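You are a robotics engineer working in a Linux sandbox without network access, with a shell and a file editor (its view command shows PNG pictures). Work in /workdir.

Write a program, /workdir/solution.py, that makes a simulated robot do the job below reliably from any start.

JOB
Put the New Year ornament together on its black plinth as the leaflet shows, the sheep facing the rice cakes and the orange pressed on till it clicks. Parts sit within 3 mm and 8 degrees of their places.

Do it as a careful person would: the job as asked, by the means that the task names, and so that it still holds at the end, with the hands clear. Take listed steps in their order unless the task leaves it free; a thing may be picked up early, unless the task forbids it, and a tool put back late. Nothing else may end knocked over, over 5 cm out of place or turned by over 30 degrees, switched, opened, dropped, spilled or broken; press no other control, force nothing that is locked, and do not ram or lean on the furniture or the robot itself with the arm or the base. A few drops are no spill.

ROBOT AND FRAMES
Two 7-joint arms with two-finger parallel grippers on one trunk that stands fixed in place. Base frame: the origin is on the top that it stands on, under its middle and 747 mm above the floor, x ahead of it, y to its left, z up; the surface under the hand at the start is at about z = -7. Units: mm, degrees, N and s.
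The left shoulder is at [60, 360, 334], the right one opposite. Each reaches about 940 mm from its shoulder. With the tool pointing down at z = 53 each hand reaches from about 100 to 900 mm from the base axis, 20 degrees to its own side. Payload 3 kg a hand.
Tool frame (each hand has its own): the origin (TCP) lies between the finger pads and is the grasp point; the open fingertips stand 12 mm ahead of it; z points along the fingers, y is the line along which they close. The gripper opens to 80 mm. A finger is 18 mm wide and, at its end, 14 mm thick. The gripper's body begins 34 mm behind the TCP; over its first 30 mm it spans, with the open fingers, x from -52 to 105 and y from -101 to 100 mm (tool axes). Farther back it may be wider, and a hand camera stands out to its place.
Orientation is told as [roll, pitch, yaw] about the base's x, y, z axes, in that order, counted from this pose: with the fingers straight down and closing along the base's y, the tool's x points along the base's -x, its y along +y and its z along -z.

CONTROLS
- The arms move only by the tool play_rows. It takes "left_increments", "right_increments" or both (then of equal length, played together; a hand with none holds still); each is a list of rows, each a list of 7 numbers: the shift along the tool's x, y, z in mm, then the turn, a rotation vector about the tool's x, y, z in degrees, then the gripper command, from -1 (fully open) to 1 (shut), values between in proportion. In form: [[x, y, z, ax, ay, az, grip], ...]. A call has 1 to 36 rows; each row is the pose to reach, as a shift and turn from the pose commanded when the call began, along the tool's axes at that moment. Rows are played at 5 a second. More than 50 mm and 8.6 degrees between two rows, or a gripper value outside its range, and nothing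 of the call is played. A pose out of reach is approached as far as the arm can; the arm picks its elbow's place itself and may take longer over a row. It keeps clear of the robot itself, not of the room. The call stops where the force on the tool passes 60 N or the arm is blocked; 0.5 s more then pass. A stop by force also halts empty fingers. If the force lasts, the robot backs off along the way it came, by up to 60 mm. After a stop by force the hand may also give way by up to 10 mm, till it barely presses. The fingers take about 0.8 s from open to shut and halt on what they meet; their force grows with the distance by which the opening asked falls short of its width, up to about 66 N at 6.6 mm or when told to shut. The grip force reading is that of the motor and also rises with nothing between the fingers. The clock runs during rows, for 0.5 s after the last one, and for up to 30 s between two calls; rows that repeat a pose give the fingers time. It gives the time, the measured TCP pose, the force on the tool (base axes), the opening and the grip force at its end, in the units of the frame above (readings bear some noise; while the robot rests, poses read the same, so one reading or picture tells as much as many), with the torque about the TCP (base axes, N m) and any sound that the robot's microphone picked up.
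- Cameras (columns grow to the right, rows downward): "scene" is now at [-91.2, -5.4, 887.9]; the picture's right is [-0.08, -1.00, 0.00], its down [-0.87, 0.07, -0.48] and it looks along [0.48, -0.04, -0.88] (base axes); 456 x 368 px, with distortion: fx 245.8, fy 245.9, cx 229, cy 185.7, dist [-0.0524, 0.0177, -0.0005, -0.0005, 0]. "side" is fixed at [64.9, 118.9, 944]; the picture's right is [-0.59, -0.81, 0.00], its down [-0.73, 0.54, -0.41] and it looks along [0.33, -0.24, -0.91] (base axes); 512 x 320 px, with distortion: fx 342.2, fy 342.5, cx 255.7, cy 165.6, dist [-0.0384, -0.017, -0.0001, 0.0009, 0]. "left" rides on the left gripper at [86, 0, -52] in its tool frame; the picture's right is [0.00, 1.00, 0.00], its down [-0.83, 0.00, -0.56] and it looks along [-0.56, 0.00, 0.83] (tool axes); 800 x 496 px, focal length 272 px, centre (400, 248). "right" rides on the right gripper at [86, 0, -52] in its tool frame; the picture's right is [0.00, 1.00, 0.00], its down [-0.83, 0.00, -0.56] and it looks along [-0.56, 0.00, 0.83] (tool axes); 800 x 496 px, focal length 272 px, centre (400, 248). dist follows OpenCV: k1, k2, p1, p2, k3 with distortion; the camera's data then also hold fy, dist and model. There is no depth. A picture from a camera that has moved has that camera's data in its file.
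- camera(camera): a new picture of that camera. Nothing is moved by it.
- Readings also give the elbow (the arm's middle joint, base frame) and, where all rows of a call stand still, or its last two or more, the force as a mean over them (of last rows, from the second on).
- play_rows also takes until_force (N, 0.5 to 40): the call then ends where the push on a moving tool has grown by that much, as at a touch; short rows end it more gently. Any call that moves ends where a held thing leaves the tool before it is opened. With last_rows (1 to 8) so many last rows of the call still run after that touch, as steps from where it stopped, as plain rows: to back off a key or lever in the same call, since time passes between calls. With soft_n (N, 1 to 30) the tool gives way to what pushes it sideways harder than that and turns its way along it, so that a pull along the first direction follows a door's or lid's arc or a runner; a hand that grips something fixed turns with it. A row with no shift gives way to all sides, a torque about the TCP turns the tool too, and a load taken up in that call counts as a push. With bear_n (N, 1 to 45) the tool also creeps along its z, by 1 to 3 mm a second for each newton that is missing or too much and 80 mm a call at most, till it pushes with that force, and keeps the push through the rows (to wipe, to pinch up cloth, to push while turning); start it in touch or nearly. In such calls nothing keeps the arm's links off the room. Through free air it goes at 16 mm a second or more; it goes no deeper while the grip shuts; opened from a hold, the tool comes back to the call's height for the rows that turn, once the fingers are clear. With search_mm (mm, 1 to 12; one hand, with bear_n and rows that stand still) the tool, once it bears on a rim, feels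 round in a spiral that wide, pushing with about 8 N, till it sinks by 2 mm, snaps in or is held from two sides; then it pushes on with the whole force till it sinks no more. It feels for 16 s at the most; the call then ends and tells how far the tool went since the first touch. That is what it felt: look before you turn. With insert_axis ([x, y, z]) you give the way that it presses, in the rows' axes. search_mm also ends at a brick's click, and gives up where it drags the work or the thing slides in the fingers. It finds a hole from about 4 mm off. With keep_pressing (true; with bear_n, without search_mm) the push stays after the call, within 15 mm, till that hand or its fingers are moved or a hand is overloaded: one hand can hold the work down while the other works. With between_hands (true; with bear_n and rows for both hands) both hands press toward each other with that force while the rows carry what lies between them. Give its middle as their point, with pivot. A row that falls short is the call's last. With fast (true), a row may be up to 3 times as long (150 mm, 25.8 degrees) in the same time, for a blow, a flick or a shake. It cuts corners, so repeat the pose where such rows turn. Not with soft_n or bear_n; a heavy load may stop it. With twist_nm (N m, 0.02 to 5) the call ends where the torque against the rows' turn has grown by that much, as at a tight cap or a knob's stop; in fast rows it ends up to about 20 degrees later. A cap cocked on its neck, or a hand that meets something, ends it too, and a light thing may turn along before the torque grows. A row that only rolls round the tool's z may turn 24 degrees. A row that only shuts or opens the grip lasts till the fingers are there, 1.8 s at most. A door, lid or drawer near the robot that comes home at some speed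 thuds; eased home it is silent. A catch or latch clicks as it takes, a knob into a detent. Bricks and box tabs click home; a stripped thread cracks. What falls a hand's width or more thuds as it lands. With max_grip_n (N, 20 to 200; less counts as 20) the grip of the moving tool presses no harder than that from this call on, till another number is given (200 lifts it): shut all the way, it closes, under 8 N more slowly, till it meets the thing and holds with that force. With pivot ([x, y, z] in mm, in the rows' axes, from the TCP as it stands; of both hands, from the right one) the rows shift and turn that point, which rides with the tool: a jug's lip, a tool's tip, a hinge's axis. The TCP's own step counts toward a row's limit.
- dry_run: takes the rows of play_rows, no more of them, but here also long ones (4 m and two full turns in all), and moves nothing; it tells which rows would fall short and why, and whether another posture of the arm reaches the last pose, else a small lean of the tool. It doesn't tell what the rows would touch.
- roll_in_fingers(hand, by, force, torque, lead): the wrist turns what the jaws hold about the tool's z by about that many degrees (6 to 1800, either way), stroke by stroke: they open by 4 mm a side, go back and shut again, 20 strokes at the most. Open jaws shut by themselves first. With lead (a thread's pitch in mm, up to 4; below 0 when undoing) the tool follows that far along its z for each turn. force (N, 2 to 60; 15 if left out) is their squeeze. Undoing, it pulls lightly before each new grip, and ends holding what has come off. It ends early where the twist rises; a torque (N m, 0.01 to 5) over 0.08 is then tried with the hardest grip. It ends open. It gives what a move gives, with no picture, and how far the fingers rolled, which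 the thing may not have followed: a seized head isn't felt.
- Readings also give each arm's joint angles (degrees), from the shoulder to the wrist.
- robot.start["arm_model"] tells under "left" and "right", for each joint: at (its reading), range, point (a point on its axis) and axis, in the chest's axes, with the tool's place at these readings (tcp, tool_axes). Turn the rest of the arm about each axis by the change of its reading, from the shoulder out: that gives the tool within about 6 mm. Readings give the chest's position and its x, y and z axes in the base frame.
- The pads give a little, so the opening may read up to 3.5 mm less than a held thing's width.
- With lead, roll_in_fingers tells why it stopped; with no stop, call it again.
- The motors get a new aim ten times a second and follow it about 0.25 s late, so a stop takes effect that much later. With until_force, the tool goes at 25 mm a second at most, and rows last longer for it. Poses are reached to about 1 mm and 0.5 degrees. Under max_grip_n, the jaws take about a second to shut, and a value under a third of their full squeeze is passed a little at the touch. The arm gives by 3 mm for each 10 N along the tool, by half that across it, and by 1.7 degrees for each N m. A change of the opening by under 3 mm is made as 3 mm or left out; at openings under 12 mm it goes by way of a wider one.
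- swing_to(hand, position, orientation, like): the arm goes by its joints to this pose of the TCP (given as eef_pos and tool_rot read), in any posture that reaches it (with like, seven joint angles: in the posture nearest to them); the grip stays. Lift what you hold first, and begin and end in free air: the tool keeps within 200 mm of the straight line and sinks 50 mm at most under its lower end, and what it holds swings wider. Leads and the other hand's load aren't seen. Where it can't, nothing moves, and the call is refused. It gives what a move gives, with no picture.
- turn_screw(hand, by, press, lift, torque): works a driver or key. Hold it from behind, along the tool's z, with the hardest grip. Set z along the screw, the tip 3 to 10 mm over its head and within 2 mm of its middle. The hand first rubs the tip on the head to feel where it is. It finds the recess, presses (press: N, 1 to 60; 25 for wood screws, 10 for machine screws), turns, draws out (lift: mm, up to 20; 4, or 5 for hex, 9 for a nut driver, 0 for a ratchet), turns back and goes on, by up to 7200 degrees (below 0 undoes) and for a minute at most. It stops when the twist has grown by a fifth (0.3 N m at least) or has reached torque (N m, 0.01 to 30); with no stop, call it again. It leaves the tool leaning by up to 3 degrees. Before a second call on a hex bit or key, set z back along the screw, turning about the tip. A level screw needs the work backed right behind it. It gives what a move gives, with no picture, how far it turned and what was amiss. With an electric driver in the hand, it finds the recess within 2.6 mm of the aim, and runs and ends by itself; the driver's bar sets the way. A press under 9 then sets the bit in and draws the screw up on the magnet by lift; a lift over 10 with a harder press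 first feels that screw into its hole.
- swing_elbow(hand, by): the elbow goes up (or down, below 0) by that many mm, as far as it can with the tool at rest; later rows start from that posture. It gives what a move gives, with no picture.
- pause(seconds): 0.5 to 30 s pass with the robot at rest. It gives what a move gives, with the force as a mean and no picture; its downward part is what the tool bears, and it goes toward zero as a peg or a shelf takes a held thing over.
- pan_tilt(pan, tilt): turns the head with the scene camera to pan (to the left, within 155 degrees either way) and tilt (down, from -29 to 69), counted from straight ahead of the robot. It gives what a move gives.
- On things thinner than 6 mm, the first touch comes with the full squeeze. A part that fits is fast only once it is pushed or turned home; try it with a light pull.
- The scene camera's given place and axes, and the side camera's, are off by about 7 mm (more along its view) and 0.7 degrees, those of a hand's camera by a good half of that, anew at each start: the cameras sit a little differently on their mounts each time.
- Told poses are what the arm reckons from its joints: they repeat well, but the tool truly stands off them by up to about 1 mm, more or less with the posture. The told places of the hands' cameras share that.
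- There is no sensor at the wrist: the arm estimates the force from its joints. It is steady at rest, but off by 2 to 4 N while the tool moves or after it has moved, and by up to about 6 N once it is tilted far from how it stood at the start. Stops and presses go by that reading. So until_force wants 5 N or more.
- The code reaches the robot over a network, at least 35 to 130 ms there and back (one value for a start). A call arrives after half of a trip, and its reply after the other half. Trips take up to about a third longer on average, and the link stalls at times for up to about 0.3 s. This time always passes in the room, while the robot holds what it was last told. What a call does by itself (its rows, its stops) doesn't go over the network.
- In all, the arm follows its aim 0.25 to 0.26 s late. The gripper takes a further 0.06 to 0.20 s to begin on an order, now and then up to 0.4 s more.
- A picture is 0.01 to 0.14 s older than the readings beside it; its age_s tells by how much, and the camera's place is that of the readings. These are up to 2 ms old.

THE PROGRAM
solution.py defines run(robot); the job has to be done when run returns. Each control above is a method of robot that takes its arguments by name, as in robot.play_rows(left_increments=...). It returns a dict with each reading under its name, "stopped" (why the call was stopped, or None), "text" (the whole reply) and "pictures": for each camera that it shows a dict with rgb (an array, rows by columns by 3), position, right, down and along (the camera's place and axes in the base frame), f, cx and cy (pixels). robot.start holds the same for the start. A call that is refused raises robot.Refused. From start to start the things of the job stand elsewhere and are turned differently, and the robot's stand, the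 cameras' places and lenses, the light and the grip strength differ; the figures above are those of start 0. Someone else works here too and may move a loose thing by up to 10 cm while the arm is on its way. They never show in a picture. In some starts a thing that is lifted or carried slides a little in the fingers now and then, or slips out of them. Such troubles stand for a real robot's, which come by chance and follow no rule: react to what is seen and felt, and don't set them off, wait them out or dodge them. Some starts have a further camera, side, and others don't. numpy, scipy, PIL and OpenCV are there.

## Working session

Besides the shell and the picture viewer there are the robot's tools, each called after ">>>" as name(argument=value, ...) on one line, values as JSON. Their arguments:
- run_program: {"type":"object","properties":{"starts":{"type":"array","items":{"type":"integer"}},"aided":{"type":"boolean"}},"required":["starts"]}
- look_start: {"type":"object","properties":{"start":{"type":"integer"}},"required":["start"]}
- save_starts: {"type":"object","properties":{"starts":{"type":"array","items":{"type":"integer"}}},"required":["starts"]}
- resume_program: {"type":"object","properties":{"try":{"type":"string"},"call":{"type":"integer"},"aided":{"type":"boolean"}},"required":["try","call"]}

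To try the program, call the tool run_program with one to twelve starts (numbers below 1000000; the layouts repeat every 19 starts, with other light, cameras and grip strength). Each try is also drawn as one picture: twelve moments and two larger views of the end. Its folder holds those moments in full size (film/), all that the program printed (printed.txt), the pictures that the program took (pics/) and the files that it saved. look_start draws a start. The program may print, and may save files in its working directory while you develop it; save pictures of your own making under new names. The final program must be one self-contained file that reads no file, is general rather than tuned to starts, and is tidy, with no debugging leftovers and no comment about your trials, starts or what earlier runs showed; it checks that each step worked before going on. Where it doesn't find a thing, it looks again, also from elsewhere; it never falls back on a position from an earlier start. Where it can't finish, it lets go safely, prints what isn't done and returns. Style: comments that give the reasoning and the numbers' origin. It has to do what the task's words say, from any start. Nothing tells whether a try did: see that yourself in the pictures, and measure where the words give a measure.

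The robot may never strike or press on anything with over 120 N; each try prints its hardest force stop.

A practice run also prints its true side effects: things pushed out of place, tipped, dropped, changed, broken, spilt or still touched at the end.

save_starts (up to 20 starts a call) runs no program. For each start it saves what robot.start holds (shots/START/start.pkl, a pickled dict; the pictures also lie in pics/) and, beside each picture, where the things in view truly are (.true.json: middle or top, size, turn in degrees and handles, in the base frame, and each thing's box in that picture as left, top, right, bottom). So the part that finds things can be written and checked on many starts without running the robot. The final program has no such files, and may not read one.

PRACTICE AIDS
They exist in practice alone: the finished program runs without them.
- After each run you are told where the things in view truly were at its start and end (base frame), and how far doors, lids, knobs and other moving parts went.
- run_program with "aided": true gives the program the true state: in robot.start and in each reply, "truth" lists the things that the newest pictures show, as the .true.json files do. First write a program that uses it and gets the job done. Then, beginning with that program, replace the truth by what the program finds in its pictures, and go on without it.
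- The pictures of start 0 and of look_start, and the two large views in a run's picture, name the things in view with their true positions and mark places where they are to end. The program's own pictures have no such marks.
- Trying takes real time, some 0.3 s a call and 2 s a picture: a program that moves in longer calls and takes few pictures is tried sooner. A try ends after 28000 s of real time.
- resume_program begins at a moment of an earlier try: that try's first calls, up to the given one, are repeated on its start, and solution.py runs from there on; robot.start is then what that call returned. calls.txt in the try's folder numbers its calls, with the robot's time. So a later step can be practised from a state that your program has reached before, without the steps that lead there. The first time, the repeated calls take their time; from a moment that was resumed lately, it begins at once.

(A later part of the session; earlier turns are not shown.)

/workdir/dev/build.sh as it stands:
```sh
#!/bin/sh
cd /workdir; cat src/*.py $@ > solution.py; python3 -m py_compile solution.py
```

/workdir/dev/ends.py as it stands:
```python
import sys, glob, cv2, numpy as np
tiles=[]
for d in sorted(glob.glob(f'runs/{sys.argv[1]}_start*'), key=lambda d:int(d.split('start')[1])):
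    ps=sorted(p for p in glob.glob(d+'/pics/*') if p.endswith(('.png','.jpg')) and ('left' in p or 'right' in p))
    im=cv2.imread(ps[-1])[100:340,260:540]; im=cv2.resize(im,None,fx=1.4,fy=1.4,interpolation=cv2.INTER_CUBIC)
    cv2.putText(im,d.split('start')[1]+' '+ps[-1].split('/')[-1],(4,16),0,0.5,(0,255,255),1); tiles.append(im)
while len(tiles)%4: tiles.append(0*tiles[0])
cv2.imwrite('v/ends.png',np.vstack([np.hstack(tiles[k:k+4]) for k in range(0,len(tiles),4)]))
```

View /workdir/runs/050_start115/film.png

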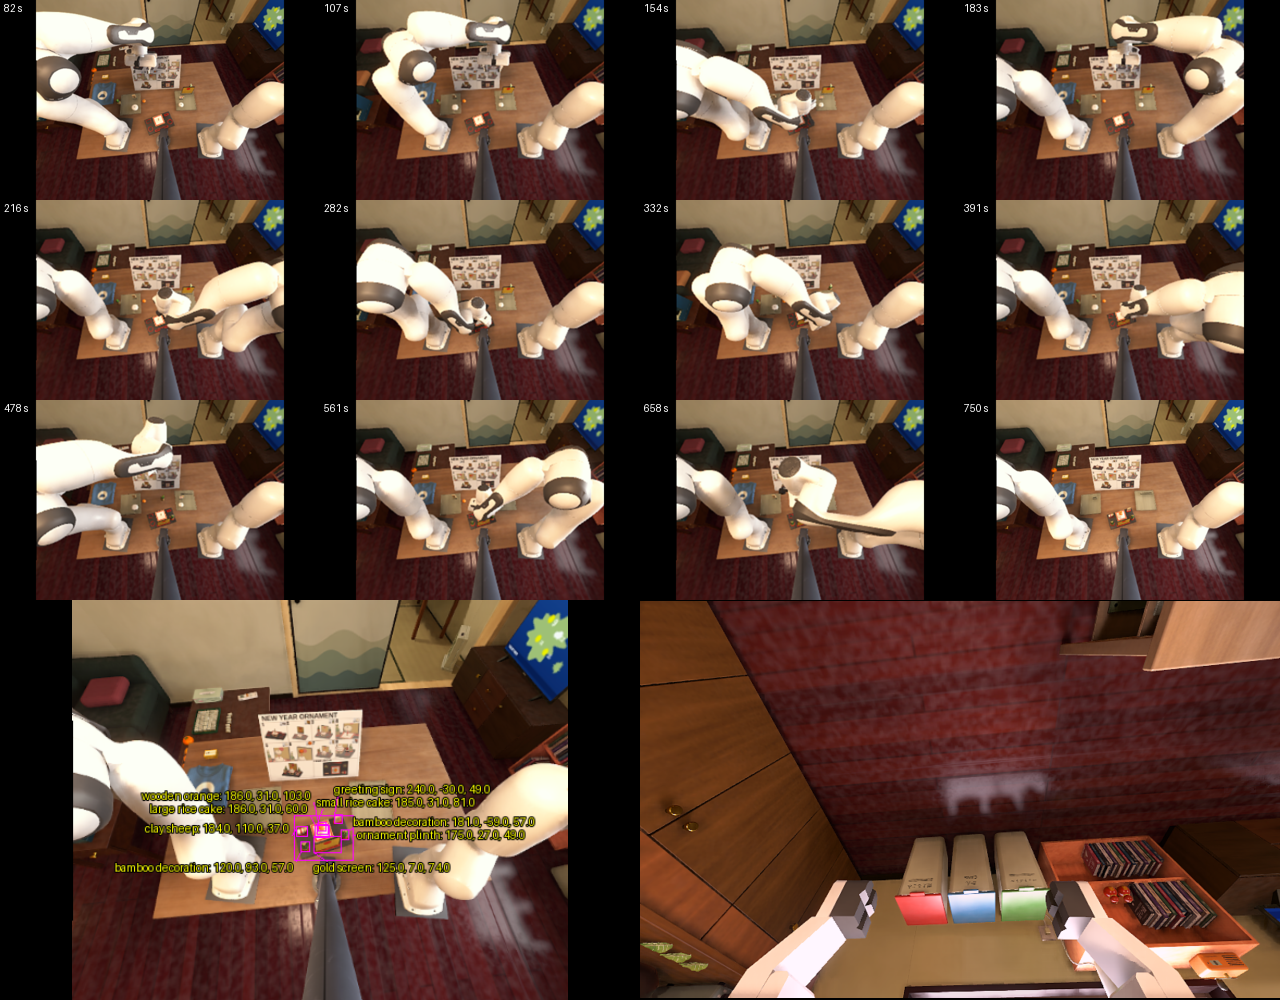

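```bash
cd /workdir; grep -n "until_force.: 20" runs/050_start115/trace.txt | cut -c1-220; cat dev/endscore.py; echo "115 175 27 49 112 186 31 60 27 185 31 81 164 125 7 74 112 120 93 57 110 181 -59 57 113 240 -30 49 112 184 110 37 112 186 31 103 120" | python3 dev/endscore.py
```

```text
90: 104   75      play l 23 [ 42.6 -11.   -0.1  -0.   -0.    0.    1. ] {'until_force': 20} | pos [186.6, 29.8, 87.2] F [-2.4, 1.1, -0.3] gap 7.7 36.6 |  
# stdin lines: start then 9 x (x y z yaw) in the order plinth, large, small, screen, bamboo, bamboo, sign, sheep, orange
import sys, numpy as np
names='lar sma scr bam bam sig she ora'.split()
for l in sys.stdin:
    if not l.strip(): continue
    v=l.replace(';',' ').split(); a=np.array(v[1:],float).reshape(9,4); p=a[0]; t=np.radians(p[3]); R=np.array([[np.cos(t),-np.sin(t)],[np.sin(t),np.cos(t)]])
    rel=np.c_[(a[1:,:2]-p[:2])@R,a[1:,2]-p[2]]
    g=np.array([(0,-12,63.5),(0,-12,84.5),(0,54,77.3),(83,26,60.2),(83,26,60.2),(-78,-40,51.8),(74.7,-40,39.9),(0,-12,106.2)])-(0,0,52)
    g[3:5,0]*=np.sign(rel[3:5,0]); s=(rel*g).sum()/(g*g).sum(); e=np.linalg.norm(rel-s*g,axis=1); y=(a[1:,3]-p[3]+180)%360-180
    print(v[0],'s=%.3f'%s,'worst %.1f mm (%s)'%(e.max(),names[e.argmax()]),'%.0f deg'%np.abs(y[2:7]).max(),'orange dz %.1f'%(rel-s*g)[7,2])
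115 s=0.988 worst 1.1 mm (sma) 2 deg orange dz 0.4
```

```bash
cd /workdir; export OMP_NUM_THREADS=1 OPENBLAS_NUM_THREADS=1
dev/build.sh; rm -rf src_v10; cp -r src src_v10; cp solution.py dev/solution_v10.py
wc -l solution.py; awk 'length>140' solution.py | wc -l; grep -n -i "trace\|pickle\|open(\|truth\|start [0-9]\|run 0" solution.py | head; md5sum solution.py
```

```text
2089 solution.py
0
1337:            cost += sum(other is arm and np.trace(pose[:3, :3].T @ tool[:3, :3]) > 2.5 for other, pose in failed[counted:])
80d4963f260563e93309dcb508a52c9b  solution.py
```

>>> run_program(starts=[121,122,123,124,125,126,127,128,129,130,131,132])

```text
start 121: the program ran to its end; ended at 547 s after 369 calls; force stops 0; side effects: none; picture: runs/051_start121/film.png
truly, at the start (base frame, mm): 
truly, at the end (base frame, mm): ornament plinth middle [280.0, -15.0, 45.0], turned 173.0 degrees; large rice cake middle [282.0, -4.0, 56.0], turned 153.0 degrees; small rice cake middle [282.0, -4.0, 76.0], turned 139.0 degrees; gold screen middle [274.0, -67.0, 69.0], turned 173.0 degrees; bamboo decoration middle [197.0, -31.0, 53.0], turned 171.0 degrees; bamboo decoration middle [357.0, -50.0, 53.0], turned 175.0 degrees; greeting sign middle [360.0, 14.0, 45.0], turned 173.0 degrees; clay sheep middle [212.0, 32.0, 33.0], turned 173.0 degrees; wooden orange middle [282.0, -4.0, 97.0], turned 37.0 degrees
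The ornament is together.

start 122: the program ran to its end; ended at 671 s after 411 calls; force stops 0; side effects: none; picture: runs/051_start122/film.png
truly, at the start (base frame, mm): ornament plinth middle [285.0, 75.0, 42.0], turned -159.0 degrees; large rice cake middle [354.0, 273.0, 10.0], turned -106.0 degrees; small rice cake middle [224.0, -152.0, 8.0], turned -99.0 degrees; gold screen middle [321.0, -231.0, 53.0], turned -99.0 degrees; bamboo decoration middle [433.0, 329.0, 37.0], turned -157.0 degrees; bamboo decoration middle [272.0, -228.0, 37.0], turned 168.0 degrees; greeting sign middle [440.0, 248.0, 29.0], turned -106.0 degrees; clay sheep middle [186.0, -242.0, 18.0], turned 71.0 degrees; wooden orange middle [350.0, 380.0, 10.0], turned 35.0 degrees; ornament leaflet middle [572.0, 70.0, 126.0], turned -104.0 degrees; rice cake board middle [405.0, 297.0, 5.0], turned -106.0 degrees; blue t-shirt middle [603.0, 525.0, 5.0], its own corners (two of the hem, then the upper outer ends) [[725.0, 517.0, 5.0], [708.0, 453.0, 2.0], [613.0, 447.0, 3.0], [652.0, 587.0, 5.0]], the middle of its top edge [724.0, 494.0, 1.0], 27% lying open
truly, at the end (base frame, mm): ornament plinth middle [283.0, 75.0, 42.0], turned -159.0 degrees; large rice cake middle [279.0, 85.0, 53.0], turned -51.0 degrees; small rice cake middle [279.0, 85.0, 73.0], turned 145.0 degrees; gold screen middle [301.0, 27.0, 66.0], turned -159.0 degrees; bamboo decoration middle [365.0, 80.0, 50.0], turned -157.0 degrees; bamboo decoration middle [219.0, 24.0, 50.0], turned -159.0 degrees; greeting sign middle [338.0, 136.0, 42.0], turned -159.0 degrees; clay sheep middle [203.0, 85.0, 31.0], turned -159.0 degrees; wooden orange middle [279.0, 85.0, 94.0], turned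 27.0 degrees
The ornament is together.

start 123: the program ran to its end; ended at 653 s after 414 calls; force stops 0; side effects: none; picture: runs/051_start123/film.png
truly, at the start (base frame, mm): ornament plinth middle [251.0, -52.0, 47.0], turned 103.0 degrees; large rice cake middle [281.0, 172.0, 13.0], turned -90.0 degrees; small rice cake middle [264.0, -238.0, 12.0], turned -95.0 degrees; gold screen middle [370.0, -312.0, 59.0], turned -95.0 degrees; bamboo decoration middle [345.0, 248.0, 42.0], turned -9.0 degrees; bamboo decoration middle [236.0, -386.0, 36.0], turned -136.0 degrees; greeting sign middle [374.0, 172.0, 34.0], turned -90.0 degrees; clay sheep middle [333.0, -251.0, 22.0], turned -133.0 degrees; wooden orange middle [402.0, 251.0, 14.0], turned 45.0 degrees; ornament leaflet middle [544.0, -40.0, 129.0], turned -90.0 degrees; blue t-shirt middle [453.0, 466.0, 7.0], its own corners (two of the hem, then the upper outer ends) [[573.0, 489.0, 8.0], [573.0, 422.0, 5.0], [481.0, 393.0, 6.0], [485.0, 538.0, 8.0]], the middle of its top edge [577.0, 466.0, 4.0], 27% lying open; rice cake board middle [325.0, 211.0, 8.0], turned -90.0 degrees; gold screen board middle [309.0, -286.0, 8.0], turned -95.0 degrees; yuzu soap middle [652.0, 469.0, 9.0], turned -90.0 degrees
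truly, at the end (base frame, mm): ornament plinth middle [252.0, -55.0, 47.0], turned 103.0 degrees; large rice cake middle [264.0, -52.0, 59.0], turned -177.0 degrees; small rice cake middle [263.0, -52.0, 79.0], turned 157.0 degrees; gold screen middle [200.0, -67.0, 72.0], turned 104.0 degrees; bamboo decoration middle [246.0, -139.0, 55.0], turned 105.0 degrees; bamboo decoration middle [209.0, 19.0, 55.0], turned 102.0 degrees; greeting sign middle [307.0, -120.0, 47.0], turned 102.0 degrees; clay sheep middle [273.0, 26.0, 36.0], turned 103.0 degrees; wooden orange middle [263.0, -52.0, 101.0], turned 43.0 degrees
The ornament is together.

start 124: the program ran to its end; ended at 554 s after 378 calls; force stops 0; side effects: none; picture: runs/051_start124/film.png
truly, at the start (base frame, mm): ornament plinth middle [225.0, -92.0, 43.0], turned -77.0 degrees; large rice cake middle [249.0, 115.0, 9.0], turned -66.0 degrees; small rice cake middle [299.0, -319.0, 7.0], turned -53.0 degrees; gold screen middle [430.0, -302.0, 55.0], turned -53.0 degrees; bamboo decoration middle [178.0, 89.0, 32.0], turned -77.0 degrees; bamboo decoration middle [441.0, -403.0, 32.0], turned -79.0 degrees; greeting sign middle [336.0, 154.0, 29.0], turned -66.0 degrees; clay sheep middle [369.0, -347.0, 17.0], turned 68.0 degrees; wooden orange middle [187.0, 197.0, 9.0], turned -166.0 degrees; ornament leaflet middle [542.0, -27.0, 124.0], turned -78.0 degrees; gold screen board middle [366.0, -325.0, 3.0], turned -53.0 degrees; yuzu soap middle [536.0, 494.0, 11.0], turned -78.0 degrees
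truly, at the end (base frame, mm): ornament plinth middle [225.0, -91.0, 43.0], turned -77.0 degrees; large rice cake middle [213.0, -94.0, 55.0], turned -95.0 degrees; small rice cake middle [213.0, -94.0, 76.0], turned -26.0 degrees; gold screen middle [277.0, -79.0, 69.0], turned -77.0 degrees; bamboo decoration middle [231.0, -5.0, 52.0], turned -77.0 degrees; bamboo decoration middle [269.0, -166.0, 52.0], turned -77.0 degrees; greeting sign middle [168.0, -24.0, 43.0], turned -77.0 degrees; clay sheep middle [203.0, -173.0, 31.0], turned -77.0 degrees; wooden orange middle [213.0, -94.0, 98.0], turned 29.0 degrees
The ornament is together.

start 125: the program ran to its end; ended at 1022 s after 658 calls; force stops 0; side effects: none; picture: runs/051_start125/film.png
truly, at the start (base frame, mm): 
truly, at the end (base frame, mm): ornament plinth middle [279.0, -49.0, 43.0], turned 83.0 degrees; large rice cake middle [291.0, -50.0, 54.0], turned 148.0 degrees; small rice cake middle [291.0, -50.0, 74.0], turned -41.0 degrees; gold screen middle [227.0, -42.0, 67.0], turned 83.0 degrees; bamboo decoration middle [264.0, 35.0, 51.0], turned 82.0 degrees; bamboo decoration middle [244.0, -126.0, 51.0], turned 83.0 degrees; greeting sign middle [308.0, -129.0, 43.0], turned 83.0 degrees; clay sheep middle [327.0, 19.0, 31.0], turned 83.0 degrees; wooden orange middle [291.0, -50.0, 96.0], turned -146.0 degrees
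bamboo: the bamboo would not go in from this grip
bamboo: the bamboo slipped out of the fingers
The ornament is together.

start 126: the program ran to its end; ended at 658 s after 428 calls; force stops 0; side effects: none; picture: runs/051_start126/film.png
truly, at the start (base frame, mm): ornament plinth middle [260.0, -5.0, 44.0], turned -127.0 degrees; large rice cake middle [229.0, 200.0, 11.0], turned -97.0 degrees; small rice cake middle [270.0, -232.0, 9.0], turned -100.0 degrees; gold screen middle [369.0, -313.0, 56.0], turned -100.0 degrees; bamboo decoration middle [162.0, 259.0, 33.0], turned -146.0 degrees; bamboo decoration middle [329.0, -332.0, 39.0], turned -26.0 degrees; greeting sign middle [321.0, 189.0, 31.0], turned -97.0 degrees; clay sheep middle [201.0, -202.0, 13.0], turned -44.0 degrees; wooden orange middle [356.0, 328.0, 6.0], turned 24.0 degrees; ornament leaflet middle [518.0, 4.0, 127.0], turned -85.0 degrees; yuzu soap middle [578.0, 521.0, 6.0], turned -85.0 degrees; blue t-shirt middle [380.0, 499.0, 5.0], its own corners (two of the hem, then the upper outer ends) [[497.0, 533.0, 5.0], [503.0, 467.0, 2.0], [415.0, 429.0, 3.0], [405.0, 574.0, 5.0]], the middle of its top edge [504.0, 511.0, 1.0], 27% lying open; gold screen board middle [310.0, -283.0, 6.0], turned -100.0 degrees; rice cake board middle [277.0, 234.0, 6.0], turned -97.0 degrees
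truly, at the end (base frame, mm): ornament plinth middle [261.0, -2.0, 44.0], turned -127.0 degrees; large rice cake middle [252.0, 5.0, 56.0], turned -149.0 degrees; small rice cake middle [253.0, 5.0, 76.0], turned 107.0 degrees; gold screen middle [303.0, -34.0, 69.0], turned -127.0 degrees; bamboo decoration middle [233.0, -82.0, 52.0], turned -127.0 degrees; bamboo decoration middle [330.0, 46.0, 52.0], turned -129.0 degrees; greeting sign middle [276.0, 82.0, 44.0], turned -127.0 degrees; clay sheep middle [187.0, -37.0, 33.0], turned -128.0 degrees; wooden orange middle [252.0, 5.0, 97.0], turned 87.0 degrees
screen: the screen has slid in the fingers
The ornament is together.

start 127: the program ran to its end; ended at 697 s after 426 calls; force stops 0; side effects: none; picture: runs/051_start127/film.png
truly, at the start (base frame, mm): ornament plinth middle [299.0, -70.0, 44.0], turned -145.0 degrees; large rice cake middle [293.0, 112.0, 10.0], turned -89.0 degrees; small rice cake middle [294.0, -326.0, 8.0], turned -95.0 degrees; gold screen middle [402.0, -399.0, 56.0], turned -95.0 degrees; bamboo decoration middle [331.0, 275.0, 33.0], turned 3.0 degrees; bamboo decoration middle [398.0, -225.0, 33.0], turned 62.0 degrees; greeting sign middle [388.0, 114.0, 30.0], turned -89.0 degrees; clay sheep middle [268.0, -406.0, 18.0], turned -171.0 degrees; wooden orange middle [397.0, 190.0, 10.0], turned -105.0 degrees; ornament leaflet middle [565.0, -67.0, 125.0], turned -88.0 degrees; blue t-shirt middle [459.0, 430.0, 4.0], its own corners (two of the hem, then the upper outer ends) [[579.0, 455.0, 4.0], [580.0, 389.0, 1.0], [489.0, 357.0, 2.0], [490.0, 503.0, 4.0]], the middle of its top edge [584.0, 433.0, 0.0], 27% lying open; rice cake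 board middle [337.0, 153.0, 5.0], turned -89.0 degrees; yuzu soap middle [658.0, 437.0, 4.0], turned -89.0 degrees; gold screen board middle [339.0, -374.0, 5.0], turned -95.0 degrees
truly, at the end (base frame, mm): ornament plinth middle [302.0, -68.0, 44.0], turned -145.0 degrees; large rice cake middle [296.0, -59.0, 56.0], turned -164.0 degrees; small rice cake middle [295.0, -59.0, 76.0], turned 164.0 degrees; gold screen middle [333.0, -112.0, 69.0], turned -145.0 degrees; bamboo decoration middle [384.0, -42.0, 52.0], turned -144.0 degrees; bamboo decoration middle [250.0, -137.0, 52.0], turned -146.0 degrees; greeting sign middle [342.0, 9.0, 44.0], turned -145.0 degrees; clay sheep middle [219.0, -79.0, 32.0], turned -145.0 degrees; wooden orange middle [295.0, -59.0, 98.0], turned -176.0 degrees
The ornament is together.

start 128: the program ran to its end; ended at 602 s after 408 calls; force stops 0; side effects: none; picture: runs/051_start128/film.png
truly, at the start (base frame, mm): 
truly, at the end (base frame, mm): ornament plinth middle [271.0, -15.0, 44.0], turned -177.0 degrees; large rice cake middle [271.0, -4.0, 55.0], turned -103.0 degrees; small rice cake middle [271.0, -4.0, 74.0], turned 149.0 degrees; gold screen middle [274.0, -65.0, 68.0], turned -177.0 degrees; bamboo decoration middle [349.0, -35.0, 52.0], turned -177.0 degrees; bamboo decoration middle [196.0, -43.0, 52.0], turned -177.0 degrees; greeting sign middle [341.0, 26.0, 44.0], turned -177.0 degrees; clay sheep middle [200.0, 18.0, 33.0], turned -177.0 degrees; wooden orange middle [271.0, -4.0, 95.0], turned -112.0 degrees
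The ornament is together.

start 129: the program ran to its end; ended at 567 s after 377 calls; force stops 0; side effects: none; picture: runs/051_start129/film.png
truly, at the start (base frame, mm): ornament plinth middle [273.0, 44.0, 50.0], turned -3.0 degrees; large rice cake middle [392.0, 205.0, 16.0], turned -1.0 degrees; small rice cake middle [304.0, -303.0, 14.0], turned -1.0 degrees; gold screen middle [370.0, -190.0, 61.0], turned -1.0 degrees; bamboo decoration middle [465.0, 285.0, 38.0], turned -149.0 degrees; bamboo decoration middle [455.0, -258.0, 38.0], turned -80.0 degrees; greeting sign middle [393.0, 299.0, 36.0], turned -1.0 degrees; clay sheep middle [232.0, -178.0, 18.0], turned -63.0 degrees; wooden orange middle [245.0, 309.0, 10.0], turned -76.0 degrees; ornament leaflet middle [575.0, 21.0, 131.0], turned -94.0 degrees; blue t-shirt middle [482.0, 507.0, 10.0], its own corners (two of the hem, then the upper outer ends) [[602.0, 529.0, 10.0], [601.0, 462.0, 7.0], [510.0, 433.0, 8.0], [515.0, 579.0, 10.0]], the middle of its top edge [606.0, 506.0, 6.0], 27% lying open; rice cake board middle [353.0, 250.0, 10.0], turned -1.0 degrees; yuzu soap middle [681.0, 508.0, 10.0], turned -91.0 degrees; gold screen board middle [349.0, -254.0, 10.0], turned -1.0 degrees
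truly, at the end (base frame, mm): ornament plinth middle [273.0, 44.0, 50.0], turned -3.0 degrees; large rice cake middle [273.0, 31.0, 61.0], turned 18.0 degrees; small rice cake middle [273.0, 31.0, 82.0], turned 129.0 degrees; gold screen middle [276.0, 97.0, 75.0], turned -3.0 degrees; bamboo decoration middle [357.0, 66.0, 58.0], turned -4.0 degrees; bamboo decoration middle [193.0, 73.0, 58.0], turned -2.0 degrees; greeting sign middle [194.0, 8.0, 50.0], turned -2.0 degrees; clay sheep middle [346.0, 1.0, 38.0], turned -3.0 degrees; wooden orange middle [273.0, 32.0, 104.0], turned -6.0 degrees
The ornament is together.

start 130: the program ran to its end; ended at 596 s after 381 calls; force stops 0; side effects: none; picture: runs/051_start130/film.png
truly, at the start (base frame, mm): ornament plinth middle [285.0, 115.0, 41.0], turned 17.0 degrees; large rice cake middle [319.0, 306.0, 9.0], turned -108.0 degrees; small rice cake middle [212.0, -63.0, 7.0], turned -109.0 degrees; gold screen middle [294.0, -154.0, 51.0], turned -109.0 degrees; bamboo decoration middle [418.0, 443.0, 30.0], turned -96.0 degrees; bamboo decoration middle [176.0, -221.0, 30.0], turned 171.0 degrees; greeting sign middle [403.0, 279.0, 28.0], turned -108.0 degrees; clay sheep middle [253.0, -114.0, 17.0], turned -56.0 degrees; wooden orange middle [496.0, 344.0, 4.0], turned -174.0 degrees; ornament leaflet middle [543.0, 74.0, 125.0], turned -107.0 degrees; blue t-shirt middle [570.0, 565.0, 3.0], its own corners (two of the hem, then the upper outer ends) [[692.0, 557.0, 4.0], [675.0, 493.0, 1.0], [580.0, 487.0, 2.0], [619.0, 627.0, 4.0]], the middle of its top edge [690.0, 535.0, 0.0], 27% lying open; rice cake board middle [370.0, 328.0, 3.0], turned -108.0 degrees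; yuzu soap middle [764.0, 519.0, 5.0], turned -104.0 degrees
truly, at the end (base frame, mm): ornament plinth middle [291.0, 113.0, 41.0], turned 17.0 degrees; large rice cake middle [294.0, 103.0, 51.0], turned 32.0 degrees; small rice cake middle [294.0, 103.0, 71.0], turned -111.0 degrees; gold screen middle [277.0, 161.0, 64.0], turned 17.0 degrees; bamboo decoration middle [210.0, 115.0, 48.0], turned 18.0 degrees; bamboo decoration middle [358.0, 159.0, 48.0], turned 15.0 degrees; greeting sign middle [232.0, 57.0, 41.0], turned 17.0 degrees; clay sheep middle [369.0, 98.0, 30.0], turned 17.0 degrees; wooden orange middle [294.0, 103.0, 91.0], turned 136.0 degrees
The ornament is together.

start 131: the program ran to its end; ended at 779 s after 495 calls; force stops 0; side effects: none; picture: runs/051_start131/film.png
truly, at the start (base frame, mm): 
truly, at the end (base frame, mm): ornament plinth middle [310.0, -102.0, 46.0], turned 113.0 degrees; large rice cake middle [321.0, -97.0, 57.0], turned -168.0 degrees; small rice cake middle [321.0, -97.0, 77.0], turned 169.0 degrees; gold screen middle [263.0, -122.0, 70.0], turned 113.0 degrees; bamboo decoration middle [256.0, -38.0, 54.0], turned 115.0 degrees; bamboo decoration middle [319.0, -185.0, 54.0], turned 114.0 degrees; greeting sign middle [376.0, -156.0, 46.0], turned 113.0 degrees; clay sheep middle [317.0, -20.0, 34.0], turned 113.0 degrees; wooden orange middle [321.0, -97.0, 98.0], turned 169.0 degrees
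The ornament is together.

start 132: the program ran to its end; ended at 614 s after 420 calls; force stops 0; side effects: none; picture: runs/051_start132/film.png
truly, at the start (base frame, mm): ornament plinth middle [294.0, -125.0, 50.0], turned 103.0 degrees; large rice cake middle [265.0, 87.0, 17.0], turned -89.0 degrees; small rice cake middle [368.0, -344.0, 15.0], turned -85.0 degrees; gold screen middle [484.0, -396.0, 61.0], turned -85.0 degrees; bamboo decoration middle [194.0, 181.0, 39.0], turned 112.0 degrees; bamboo decoration middle [367.0, -399.0, 44.0], turned 140.0 degrees; greeting sign middle [357.0, 88.0, 36.0], turned -89.0 degrees; clay sheep middle [439.0, -443.0, 25.0], turned 31.0 degrees; wooden orange middle [301.0, 172.0, 17.0], turned 170.0 degrees; ornament leaflet middle [577.0, -71.0, 132.0], turned -77.0 degrees; yuzu soap middle [569.0, 450.0, 29.0], turned 109.0 degrees; gold screen board middle [420.0, -382.0, 11.0], turned -85.0 degrees; blue t-shirt middle [375.0, 403.0, 11.0], its own corners (two of the hem, then the upper outer ends) [[487.0, 452.0, 11.0], [502.0, 387.0, 8.0], [420.0, 338.0, 9.0], [391.0, 480.0, 11.0]], the middle of its top edge [497.0, 431.0, 7.0], 27% lying open
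truly, at the end (base frame, mm): ornament plinth middle [295.0, -124.0, 50.0], turned 102.0 degrees; large rice cake middle [306.0, -121.0, 61.0], turned -128.0 degrees; small rice cake middle [306.0, -122.0, 81.0], turned 152.0 degrees; gold screen middle [244.0, -135.0, 75.0], turned 102.0 degrees; bamboo decoration middle [253.0, -51.0, 58.0], turned 101.0 degrees; bamboo decoration middle [287.0, -207.0, 58.0], turned 104.0 degrees; greeting sign middle [348.0, -190.0, 50.0], turned 101.0 degrees; clay sheep middle [317.0, -46.0, 41.0], turned 102.0 degrees; wooden orange middle [306.0, -121.0, 102.0], turned 133.0 degrees
large cake: the large cake is not where it was
The ornament is together.
```

```bash
cd /workdir; export OMP_NUM_THREADS=1 OPENBLAS_NUM_THREADS=1
python3 dev/endscore.py <<'E'
121 280 -15 45 173 282 -4 56 153 282 -4 76 139 274 -67 69 173 197 -31 53 171 357 -50 53 175 360 14 45 173 212 32 33 173 282 -4 97 37
122 283 75 42 -159 279 85 53 -51 279 85 73 145 301 27 66 -159 365 80 50 -157 219 24 50 -159 338 136 42 -159 203 85 31 -159 279 85 94 27
123 252 -55 47 103 264 -52 59 -177 263 -52 79 157 200 -67 72 104 246 -139 55 105 209 19 55 102 307 -120 47 102 273 26 36 103 263 -52 101 43
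124 225 -91 43 -77 213 -94 55 -95 213 -94 76 -26 277 -79 69 -77 231 -5 52 -77 269 -166 52 -77 168 -24 43 -77 203 -173 31 -77 213 -94 98 29
125 279 -49 43 83 291 -50 54 148 291 -50 74 -41 227 -42 67 83 264 35 51 82 244 -126 51 83 308 -129 43 83 327 19 31 83 291 -50 96 -146
126 261 -2 44 -127 252 5 56 -149 253 5 76 107 303 -34 69 -127 233 -82 52 -127 330 46 52 -129 276 82 44 -127 187 -37 33 -128 252 5 97 87
127 302 -68 44 -145 296 -59 56 -164 295 -59 76 164 333 -112 69 -145 384 -42 52 -144 250 -137 52 -146 342 9 44 -145 219 -79 32 -145 295 -59 98 -176
128 271 -15 44 -177 271 -4 55 -103 271 -4 74 149 274 -65 68 -177 349 -35 52 -177 196 -43 52 -177 341 26 44 -177 200 18 33 -177 271 -4 95 -112
129 273 44 50 -3 273 31 61 18 273 31 82 129 276 97 75 -3 357 66 58 -4 193 73 58 -2 194 8 50 -2 346 1 38 -3 273 32 104 -6
130 291 113 41 17 294 103 51 32 294 103 71 -111 277 161 64 17 210 115 48 18 358 159 48 15 232 57 41 17 369 98 30 17 294 103 91 136
131 310 -102 46 113 321 -97 57 -168 321 -97 77 169 263 -122 70 113 256 -38 54 115 319 -185 54 114 376 -156 46 113 317 -20 34 113 321 -97 98 169
132 295 -124 50 102 306 -121 61 -128 306 -122 81 152 244 -135 75 102 253 -51 58 101 287 -207 58 104 348 -190 50 101 317 -46 41 102 306 -121 102 133
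E
python3 dev/ends.py 051; ls runs/051_start132/pics | tail -12; tail -45 runs/051_start132/calls.txt | cut -c1-200
```

```text
121 s=0.970 worst 1.0 mm (ora) 2 deg orange dz -0.6
122 s=0.945 worst 1.0 mm (ora) 2 deg orange dz 0.8
123 s=0.980 worst 1.4 mm (she) 2 deg orange dz 0.9
124 s=1.001 worst 1.3 mm (bam) 0 deg orange dz 0.7
125 s=0.975 worst 0.9 mm (scr) 1 deg orange dz 0.1
126 s=0.972 worst 1.4 mm (sma) 2 deg orange dz 0.3
127 s=0.990 worst 1.3 mm (lar) 1 deg orange dz 0.3
128 s=0.926 worst 1.0 mm (ora) 0 deg orange dz 0.8
129 s=0.992 worst 1.4 mm (bam) 1 deg orange dz 0.3
130 s=0.929 worst 1.6 mm (bam) 2 deg orange dz -0.4
131 s=0.964 worst 1.1 mm (sig) 2 deg orange dz -0.3
132 s=0.962 worst 2.7 mm (she) 2 deg orange dz -0.1
431_right.json
431_right.png
433_right.json
433_right.png
435_right.json
435_right.png
444_right.json
444_right.png
449_right.json
449_right.png
454_right.json
454_right.png
376 558.4 s play_rows
377 560.1 s swing_to
378 560.2 s dry_run
379 562.2 s play_rows
380 562.2 s camera
381 563.2 s play_rows
382 563.3 s camera
383 564.3 s play_rows
384 564.4 s camera
385 565.2 s play_rows
386 567.6 s play_rows
387 569.3 s play_rows
388 570.3 s play_rows
389 571.7 s play_rows
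390 571.7 s camera
391 572.6 s dry_run
392 573.7 s play_rows
393 577.2 s play_rows
394 577.3 s camera
395 580.1 s play_rows
396 580.1 s camera
397 582.4 s play_rows
398 582.4 s camera
399 584.2 s play_rows
400 585.0 s play_rows
401 585.7 s play_rows
402 587.5 s play_rows
403 588.9 s play_rows
404 590.0 s play_rows
405 591.6 s play_rows
406 591.7 s camera
407 592.0 s dry_run
408 592.9 s play_rows
409 597.1 s play_rows
410 597.8 s play_rows
411 597.9 s camera
412 598.0 s dry_run
413 598.7 s play_rows
414 601.1 s play_rows
415 601.9 s play_rows
416 601.9 s camera
417 606.6 s dry_run
418 608.2 s play_rows
419 610.9 s swing_to
420 613.8 s swing_to
```

View /workdir/v/ends.png

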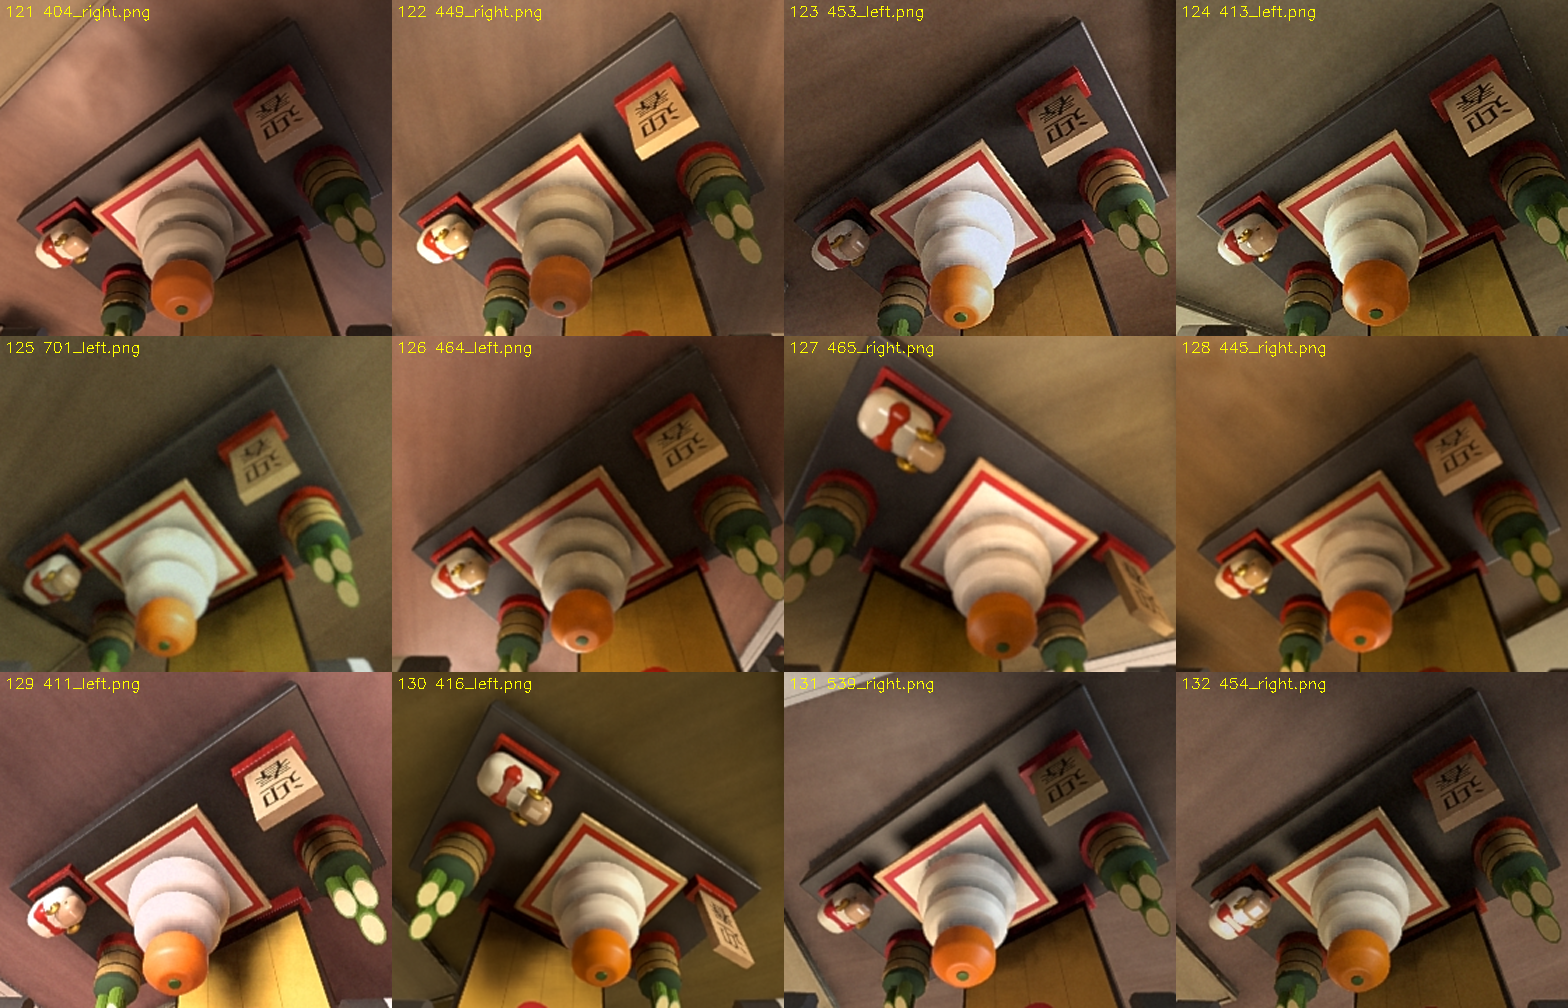

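```bash
cd /workdir; export OMP_NUM_THREADS=1 OPENBLAS_NUM_THREADS=1
cat dev/pics.py; grep -n "def raw_views" -A40 dev/lib.py; ls runs/051_start132/pics | grep png | tail -12; python3 dev/pics.py 051_start132 1 431 433 435 444 449 454
```

```text
# pics.py RUN scale n n ... -> v/a.png (montage of a try's own pictures)
import sys, glob, cv2, numpy as np
d='runs/'+sys.argv[1]; sc=float(sys.argv[2]); tiles=[]
for n in sys.argv[3:]:
    crop=n.endswith('c'); p=sorted(glob.glob(f'{d}/pics/{int(n.rstrip("c")):03d}_*.png'))[0]; im=cv2.imread(p)
    if crop: im=cv2.resize(im[248:496,200:600],None,fx=2,fy=2,interpolation=cv2.INTER_CUBIC)
    im=cv2.resize(im,None,fx=sc,fy=sc,interpolation=cv2.INTER_AREA); cv2.putText(im,p.split('/')[-1][:-4],(4,16),0,0.5,(0,255,255),1); tiles.append(im)
w=int(1600//tiles[0].shape[1])
while len(tiles)%w: tiles.append(0*tiles[0])
cv2.imwrite('v/a.png',np.vstack([np.hstack(tiles[k:k+w]) for k in range(0,len(tiles),w)]))
79:def raw_views(d, lo=1, hi=9999, arms=None):
80-    """views from an untraced try's pics"""
81-    import json
82-    from PIL import Image
83-    arms=arms or {s:FakeArm(s) for s in SIDE}; C=frame(CAMERA); C[:3,:3]=Rotation.from_matrix(np.c_[(0,1,0),(-.829,0,-.559),(-.559,0,.829)]).as_matrix(); out=[]
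84-    for p in sorted(glob.glob(f'/workdir/runs/{d}/pics/*.png')):
85-        n,side=p.split('/')[-1][:-4].split('_')
86-        if side in SIDE and lo<=int(n)<=hi:
87-            j=json.load(open(p[:-3]+'json')); j['rgb']=np.array(Image.open(p).convert('RGB')); T=frame(j['position']); T[:3,:3]=Rotation.from_matrix(np.c_[j['right'],j['down'],j['along']]).as_matrix()
88-            a=arms[side]; a.pose=T@inv(C); a.gap=80; v=View(j,a); v.n=int(n); out.append(v)
89-    return out
90-def raw_calibrated(d):
91-    arms={s:FakeArm(s) for s in SIDE}; V=raw_views(d,1,130,arms); sc=Scene(); cal=Calibration(); sc.find_leaflet(V[:2],10)
92-    for side in SIDE:
93-        vs=[v for v in V if v.arm.side==side]
94-        for k in [k for k in range(len(vs)-1) if vs[k].pose[2,3]>400 and vs[k+1].pose[2,3]>400]:
95-            arms[side].mount_error=np.eye(4)
96-            p=cal.add(vs[k:k+6],sc.find('plinth', sc.chart(vs[k:k+2], ((310, 0), (270, 340)), 4))[1].pose)
97-            if p: break
98-        sc.resize(cal.unknowns[0]); sc.plinth,sc.table=p,p.pose[2,3]; print(d,side,vs[k].n,vec(p.pose))
99-    return sc,arms
401_right.png
409_right.png
417_right.png
419_right.png
421_right.png
427_right.png
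431_right.png
433_right.png
435_right.png
444_right.png
449_right.png
454_right.png
```

```bash
cd /workdir; sed -n 95,150p src/45_scene.py; sed -n 325,428p src/60_job.py; grep -n "def verify" -A32 src/60_job.py
```

```text
            pivot, roll = thing.pose, 2
        slack = off, off, 0.6, roll, tilt, 12 * min(1, 50 / thing.shape.radius)
        reach = np.clip(off * views[0].focal / norm(views[0].pose[:3, 3] - thing.middle), 3, 14)
        score, seen = fit(thing, views, slack, reach, others, pivot, shift)
        normal = seen.pose[:3, 1]
        if thing.name in RACKS and abs(normal[2]) > 0.996:  # a board lies flat if it seems to within 5 degrees and 3 mm
            levelling = frame(seen.middle, np.degrees(np.cross(normal, UP) * normal[2])) @ frame(-seen.middle)
            flat = self.grounded(seen.at(levelling @ seen.pose))
            seen = flat if norm(flat.middle - seen.middle) < 3 else seen
        return score, seen

    def pin_down(self, thing, views, others, off=6.0):
        """Like settle. But an edge may be taken for its neighbour, so a poor fit is begun again from all round."""
        fits = [self.settle(thing, views, others, min(off, 4))]
        if 'tray' in thing.name:  # set off by its rim's thickness, it still fits fairly
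            fits += [self.settle(thing.at(fits[0][1].pose @ frame((x, y, 0))), views, others, 2)
                     for x in (-4, 0, 4) for y in (-4, 0, 4) if x or y]
        if fits[0][0] < SURE:
            fits += [self.settle(thing, views, others, 0.75 * off, carry(spin(a), (0, off, 0))) for a in range(0, 360, 60)]
        return best_of(fits, CHANCE)

    def best_twin(self, thing, views, others):
        """Like settle, for the best of the poses that the thing may have been mistaken for and its own."""
        poses = [thing.pose @ twin for twin in [np.eye(4), *TWINS.get(thing.name, [])]]
        return max((self.settle(thing.at(pose), views, others, 3) for pose in poses), key=likelihood)

    def cocked(self, part, depth, views):
        """Like settle, for a part that sticks somewhere on its way into a socket that deep."""
        def fitted(poses):
            return best_fit([part.at(pose) for pose in poses], nearest(views, part), (4, 4, 4, 8, 8, 12), 8, self.others())

        tilt = min(15, np.degrees(depth / np.ptp(part.shape.corners[:, 0])))  # with one end on the rim
        turns = (0, 0, 0), (tilt, 0, 0), (-tilt, 0, 0), (0, tilt, 0), (0, -tilt, 0)
        rough = fitted(part.pose @ frame((0, 0, height), turn) for height in np.arange(0, depth + 4, 6) for turn in turns)[1]
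        return fitted(rough.pose @ frame((x, 0, 0)) for x in range(-9, 10, 3))  # it may have slid along there

    def chart(self, views, area=WHOLE_TABLE, step=3.0, blind=()):
        """A map of that part of the table, leaving out the leaflet, which has pictures of all the parts."""
        return Map(views, (*area[0], self.table), np.array(area[1]), step, [t for t in (self.leaflet, *blind) if t])

    def find(self, name, chart, yaws=(-180, 180), floor=0.0):
        """The likeliest place on the chart for one more thing of that name, lying any way, and its support."""
        others, finds = [o for o in self.others() if not o.name == name == 'plinth'], []
        taken = [o.middle for o in others if (o.name in RESTS) == (name in RESTS)]
        solids = [self.plinth] if name in RESTS else []
        for turn in RESTS.get(name, [(0, 0, 0)]):
            thing = self.new(name, turn, floor)
            step = min(30, np.degrees(1.5 * chart.step / np.abs(thing.shape.corners[:, :2]).max()))
            turns = np.zeros(1) if name in ROUND and turn[1] % 180 == 0 else np.arange(*yaws, step)
            guesses = [t for t in map(self.grounded, chart.search(thing, turns, 14))
                       if all(norm(t.middle - middle) > 18 for middle in taken) and all(t.distance(o) > -7 for o in solids)]
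            fits = [self.settle(t, chart.views, others, 2 * chart.step) for t in guesses[:5 if finds else 10]]
            if fits:
                best = best_of(fits)[1]
                best = self.pin_down(self.grounded(best), chart.views, others, 1.5 * chart.step)[1]
                finds.append(self.best_twin(best, chart.views, others))

    def bring(self, arm, goals, depth):
        """Carry the held part to over one of the goals, by way of another posture if need be.
        Gives that goal, or None if there is no way in this grip."""
        planner, grip = Planner(self.scene, leeway=1.5), Grip(inv(arm.held.pose), arm.gap + 1, 0)
        options = planner.placings(arm, arm.held, grip, goals, depth)
        for joints in [None] + [joints for _, goal in options[:2] for joints in planner.postures(arm, goal @ grip.pose)]:
            if joints is not None:
                if not any(planner.carries(arm, joints, arm.model.forward(joints)[0], arm.held, grip, options, depth)):
                    continue
                self.employ(arm, joints)
            for goal, legs, rest in planner.carries(arm, arm.joints, arm.pose, arm.held, grip, options, depth):
                if arm.gets_along(legs + rest):
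                    self.approach(arm, legs)
                    return goal

    def aim(self, arm, step, goal):
        """Line the held part up just over its socket, with both in one picture so that the camera's errors
        cancel. Gives the goal as it is seen now, or None if the way has to be planned anew."""
        scene = self.scene
        offset, planned = inv(scene.seat(step)) @ goal, goal @ inv(arm.held.pose)
        for closer in True, False:
            view = arm.look()
            self.watch_held(arm, view)
            if self.watch_plinth(view, step) < DOUBTED:
                raise Trouble('the plinth is not where it was')
            goal = scene.seat(step) @ offset
            tool = goal @ inv(arm.held.pose)
            way, turn = apart(tool, planned)
            if way > 8 or turn > 4:
                return None
            if closer:
                arm.feel(raised(tool, step.depth * scene.scale + 6), step=4)
        return goal

    def dip(self, arm, goal, depth):
        """The camera sees the held screen edge on, and may have it some millimetres wrong lengthwise. So it goes in corner
        first and draws the light plinth along by the slot's end, which lines the two up. Gives the goal as it is then."""
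        scene, start = self.scene, arm.pose
        for poses in sorted(Planner(scene, leeway=1.5).dips(arm, goal, depth), key=lambda poses: lean_cost(poses[0])):
            if arm.gets_along([poses]):
                arm.place(poses[0])
                if all(arm.feel(pose) < 3.5 for pose in poses[1:]):
                    drawn = frame((poses[-1] @ arm.held.pose - goal)[:3, 3] * (1, 1, 0))
                    scene.move_plinth(drawn @ scene.plinth.pose)
                    return drawn @ goal
                arm.travel(line(arm.pose, poses[0], step=5), line(poses[0], start, step=5))
                break
        return goal

    def lower(self, arm, goal, depth, misses=MISSES[0]):
        """Let the held part down into a socket that deep; True if it went in. Where it meets the rim, a round part
        is rubbed about on it. That would turn any other in the fingers, so those are tried a little to each side."""
        name, start, entered = arm.held.name, arm.pose, max(depth - ENTERED, 3)

        def short():
            return (arm.pose @ arm.held.pose - goal)[2, 3]

        for x, y in misses[:1] if name in ROUND else misses:
            tool = frame(carry(spin(unfold(start)[3]), (x, y, 0))) @ goal @ inv(arm.held.pose)
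            if apart(tool, start)[1] > 5:  # it has turned in the fingers, and the hand may not have room to follow
                break
            arm.place(raised(tool, np.clip(depth + 2, short() - 6, short())))
            arm.feel(raised(tool, -1.5))
            if short() > 2.5:  # it may have slid down in the fingers, and so be at the bottom or on the rim
                self.watch_held(arm, arm.look(), [way for way in (short(), short() - depth) if way > 2.5])
            if name in ROUND and short() > entered:
                arm.bear([arm.pose] * 2, 10, search_mm=4)
            if 2 < short() < entered:  # it is in, but rubs
                arm.feel(raised(arm.pose, -short() - 3), 18)
            if short() < (4 if name in RACKS else entered):  # a board that is barely in would topple
                return True
            arm.move(raised(arm.pose, max(depth - short(), 0) + 4), 5)
        return False

    def press(self, arm, forces):
        """Push down with each of these forces till the orange clicks; the stop comes some 8 N late."""
        for force in forces:
            if not arm.clicked:
                arm.feel(raised(arm.pose, -5 - 0.4 * force), force)  # the arm gives by 0.3 mm a newton
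        self.clicked = arm.clicked

    def hovers(self, part, height, yaws, gap):
        """Bring an empty hand over a part on the plinth, in one way after another. Gives the arm, and a pose at that
        height in the part's frame where there is room for the hand with that gap."""
        planner, stances = Planner(self.scene, part), [tool_pose((0, 0, height), yaw) for yaw in yaws]
        options = [(planner.stance_cost(part.pose @ stance, gap, part) + stretch_cost(arm, part.pose @ stance), arm, stance)
                   for arm in self.arms for stance in stances]
        for _, arm, stance in 2 * sorted((option for option in options if option[0] < np.inf), key=lambda option: option[0]):
            legs = self.way_to(arm, raised(part.pose @ stance, 50))
            if legs:
                self.approach(arm, legs)
                yield arm, stance
        raise Trouble(f'no hand gets over the {part.name}')

    def reach_over(self, step, height, yaws, gap):
        """Bring an empty hand over a part that is in its place, and make sure that it still is; from the front, if it
        is hard to see from above. Gives the arm and its pose on the part."""
        part = self.scene.placed[step]
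        for checks, (arm, stance) in enumerate(self.hovers(part, height, yaws, gap)):
            if sits(step, [self.misfit(step, arm.look())]) or checks:
                return arm, part.pose @ stance
            self.verify(step, [])

253:    def verify(self, step, views, **limits):
254-        """Make sure that a part sits in its place, looking from other sides while that is in doubt.
255-        If it doesn't, it counts as loose again: on its socket's rim, or somewhere yet to be found."""
256-        scene, views, errors = self.scene, list(views), [self.misfit(step, view) for view in views]
257-        further = filter(None, map(self.front_view, (0, 60, -60)))
258-        while not sits(step, errors, **limits) and (view := next(further, None)):
259-            self.recheck([view])
260-            views.append(view)
261-            errors.append(self.misfit(step, view))
262-        if sits(step, errors, **limits):
263-            if step.name == 'screen':
264-                self.leaning = min(angle_between(error[:3, 2], UP) for error in errors if error is not None) > 1.6
265-            return
266-        score, seen = scene.cocked(scene.placed.pop(step), step.depth, views[-3:])
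267-        if score > FOUND:
268-            scene.loose.append(seen)
269-        raise Trouble(f'the {step.name} does not sit in its place')
270-
271-    # ---- handling
272-
273-    def fetch(self, part, goals, depth, askew=False):
274-        """Take a part in a grip that gets it to one of the goals; False if there is no such grip."""
275-        picks = Planner(self.scene, part).picks(self.arms, part, goals, depth, self.tried, askew=askew)
276-        for pick in itertools.islice(picks, 8):
277-            self.employ(pick.arm, pick.joints)
278-            if pick.arm.gets_along(pick.legs + pick.rest):
279-                self.tried.append((pick.arm, pick.tool))
280-                self.take(part, pick)
281-                return True
282-        return False
283-
284-    def take(self, part, pick):
285-        """Grip a part and lift it."""
```

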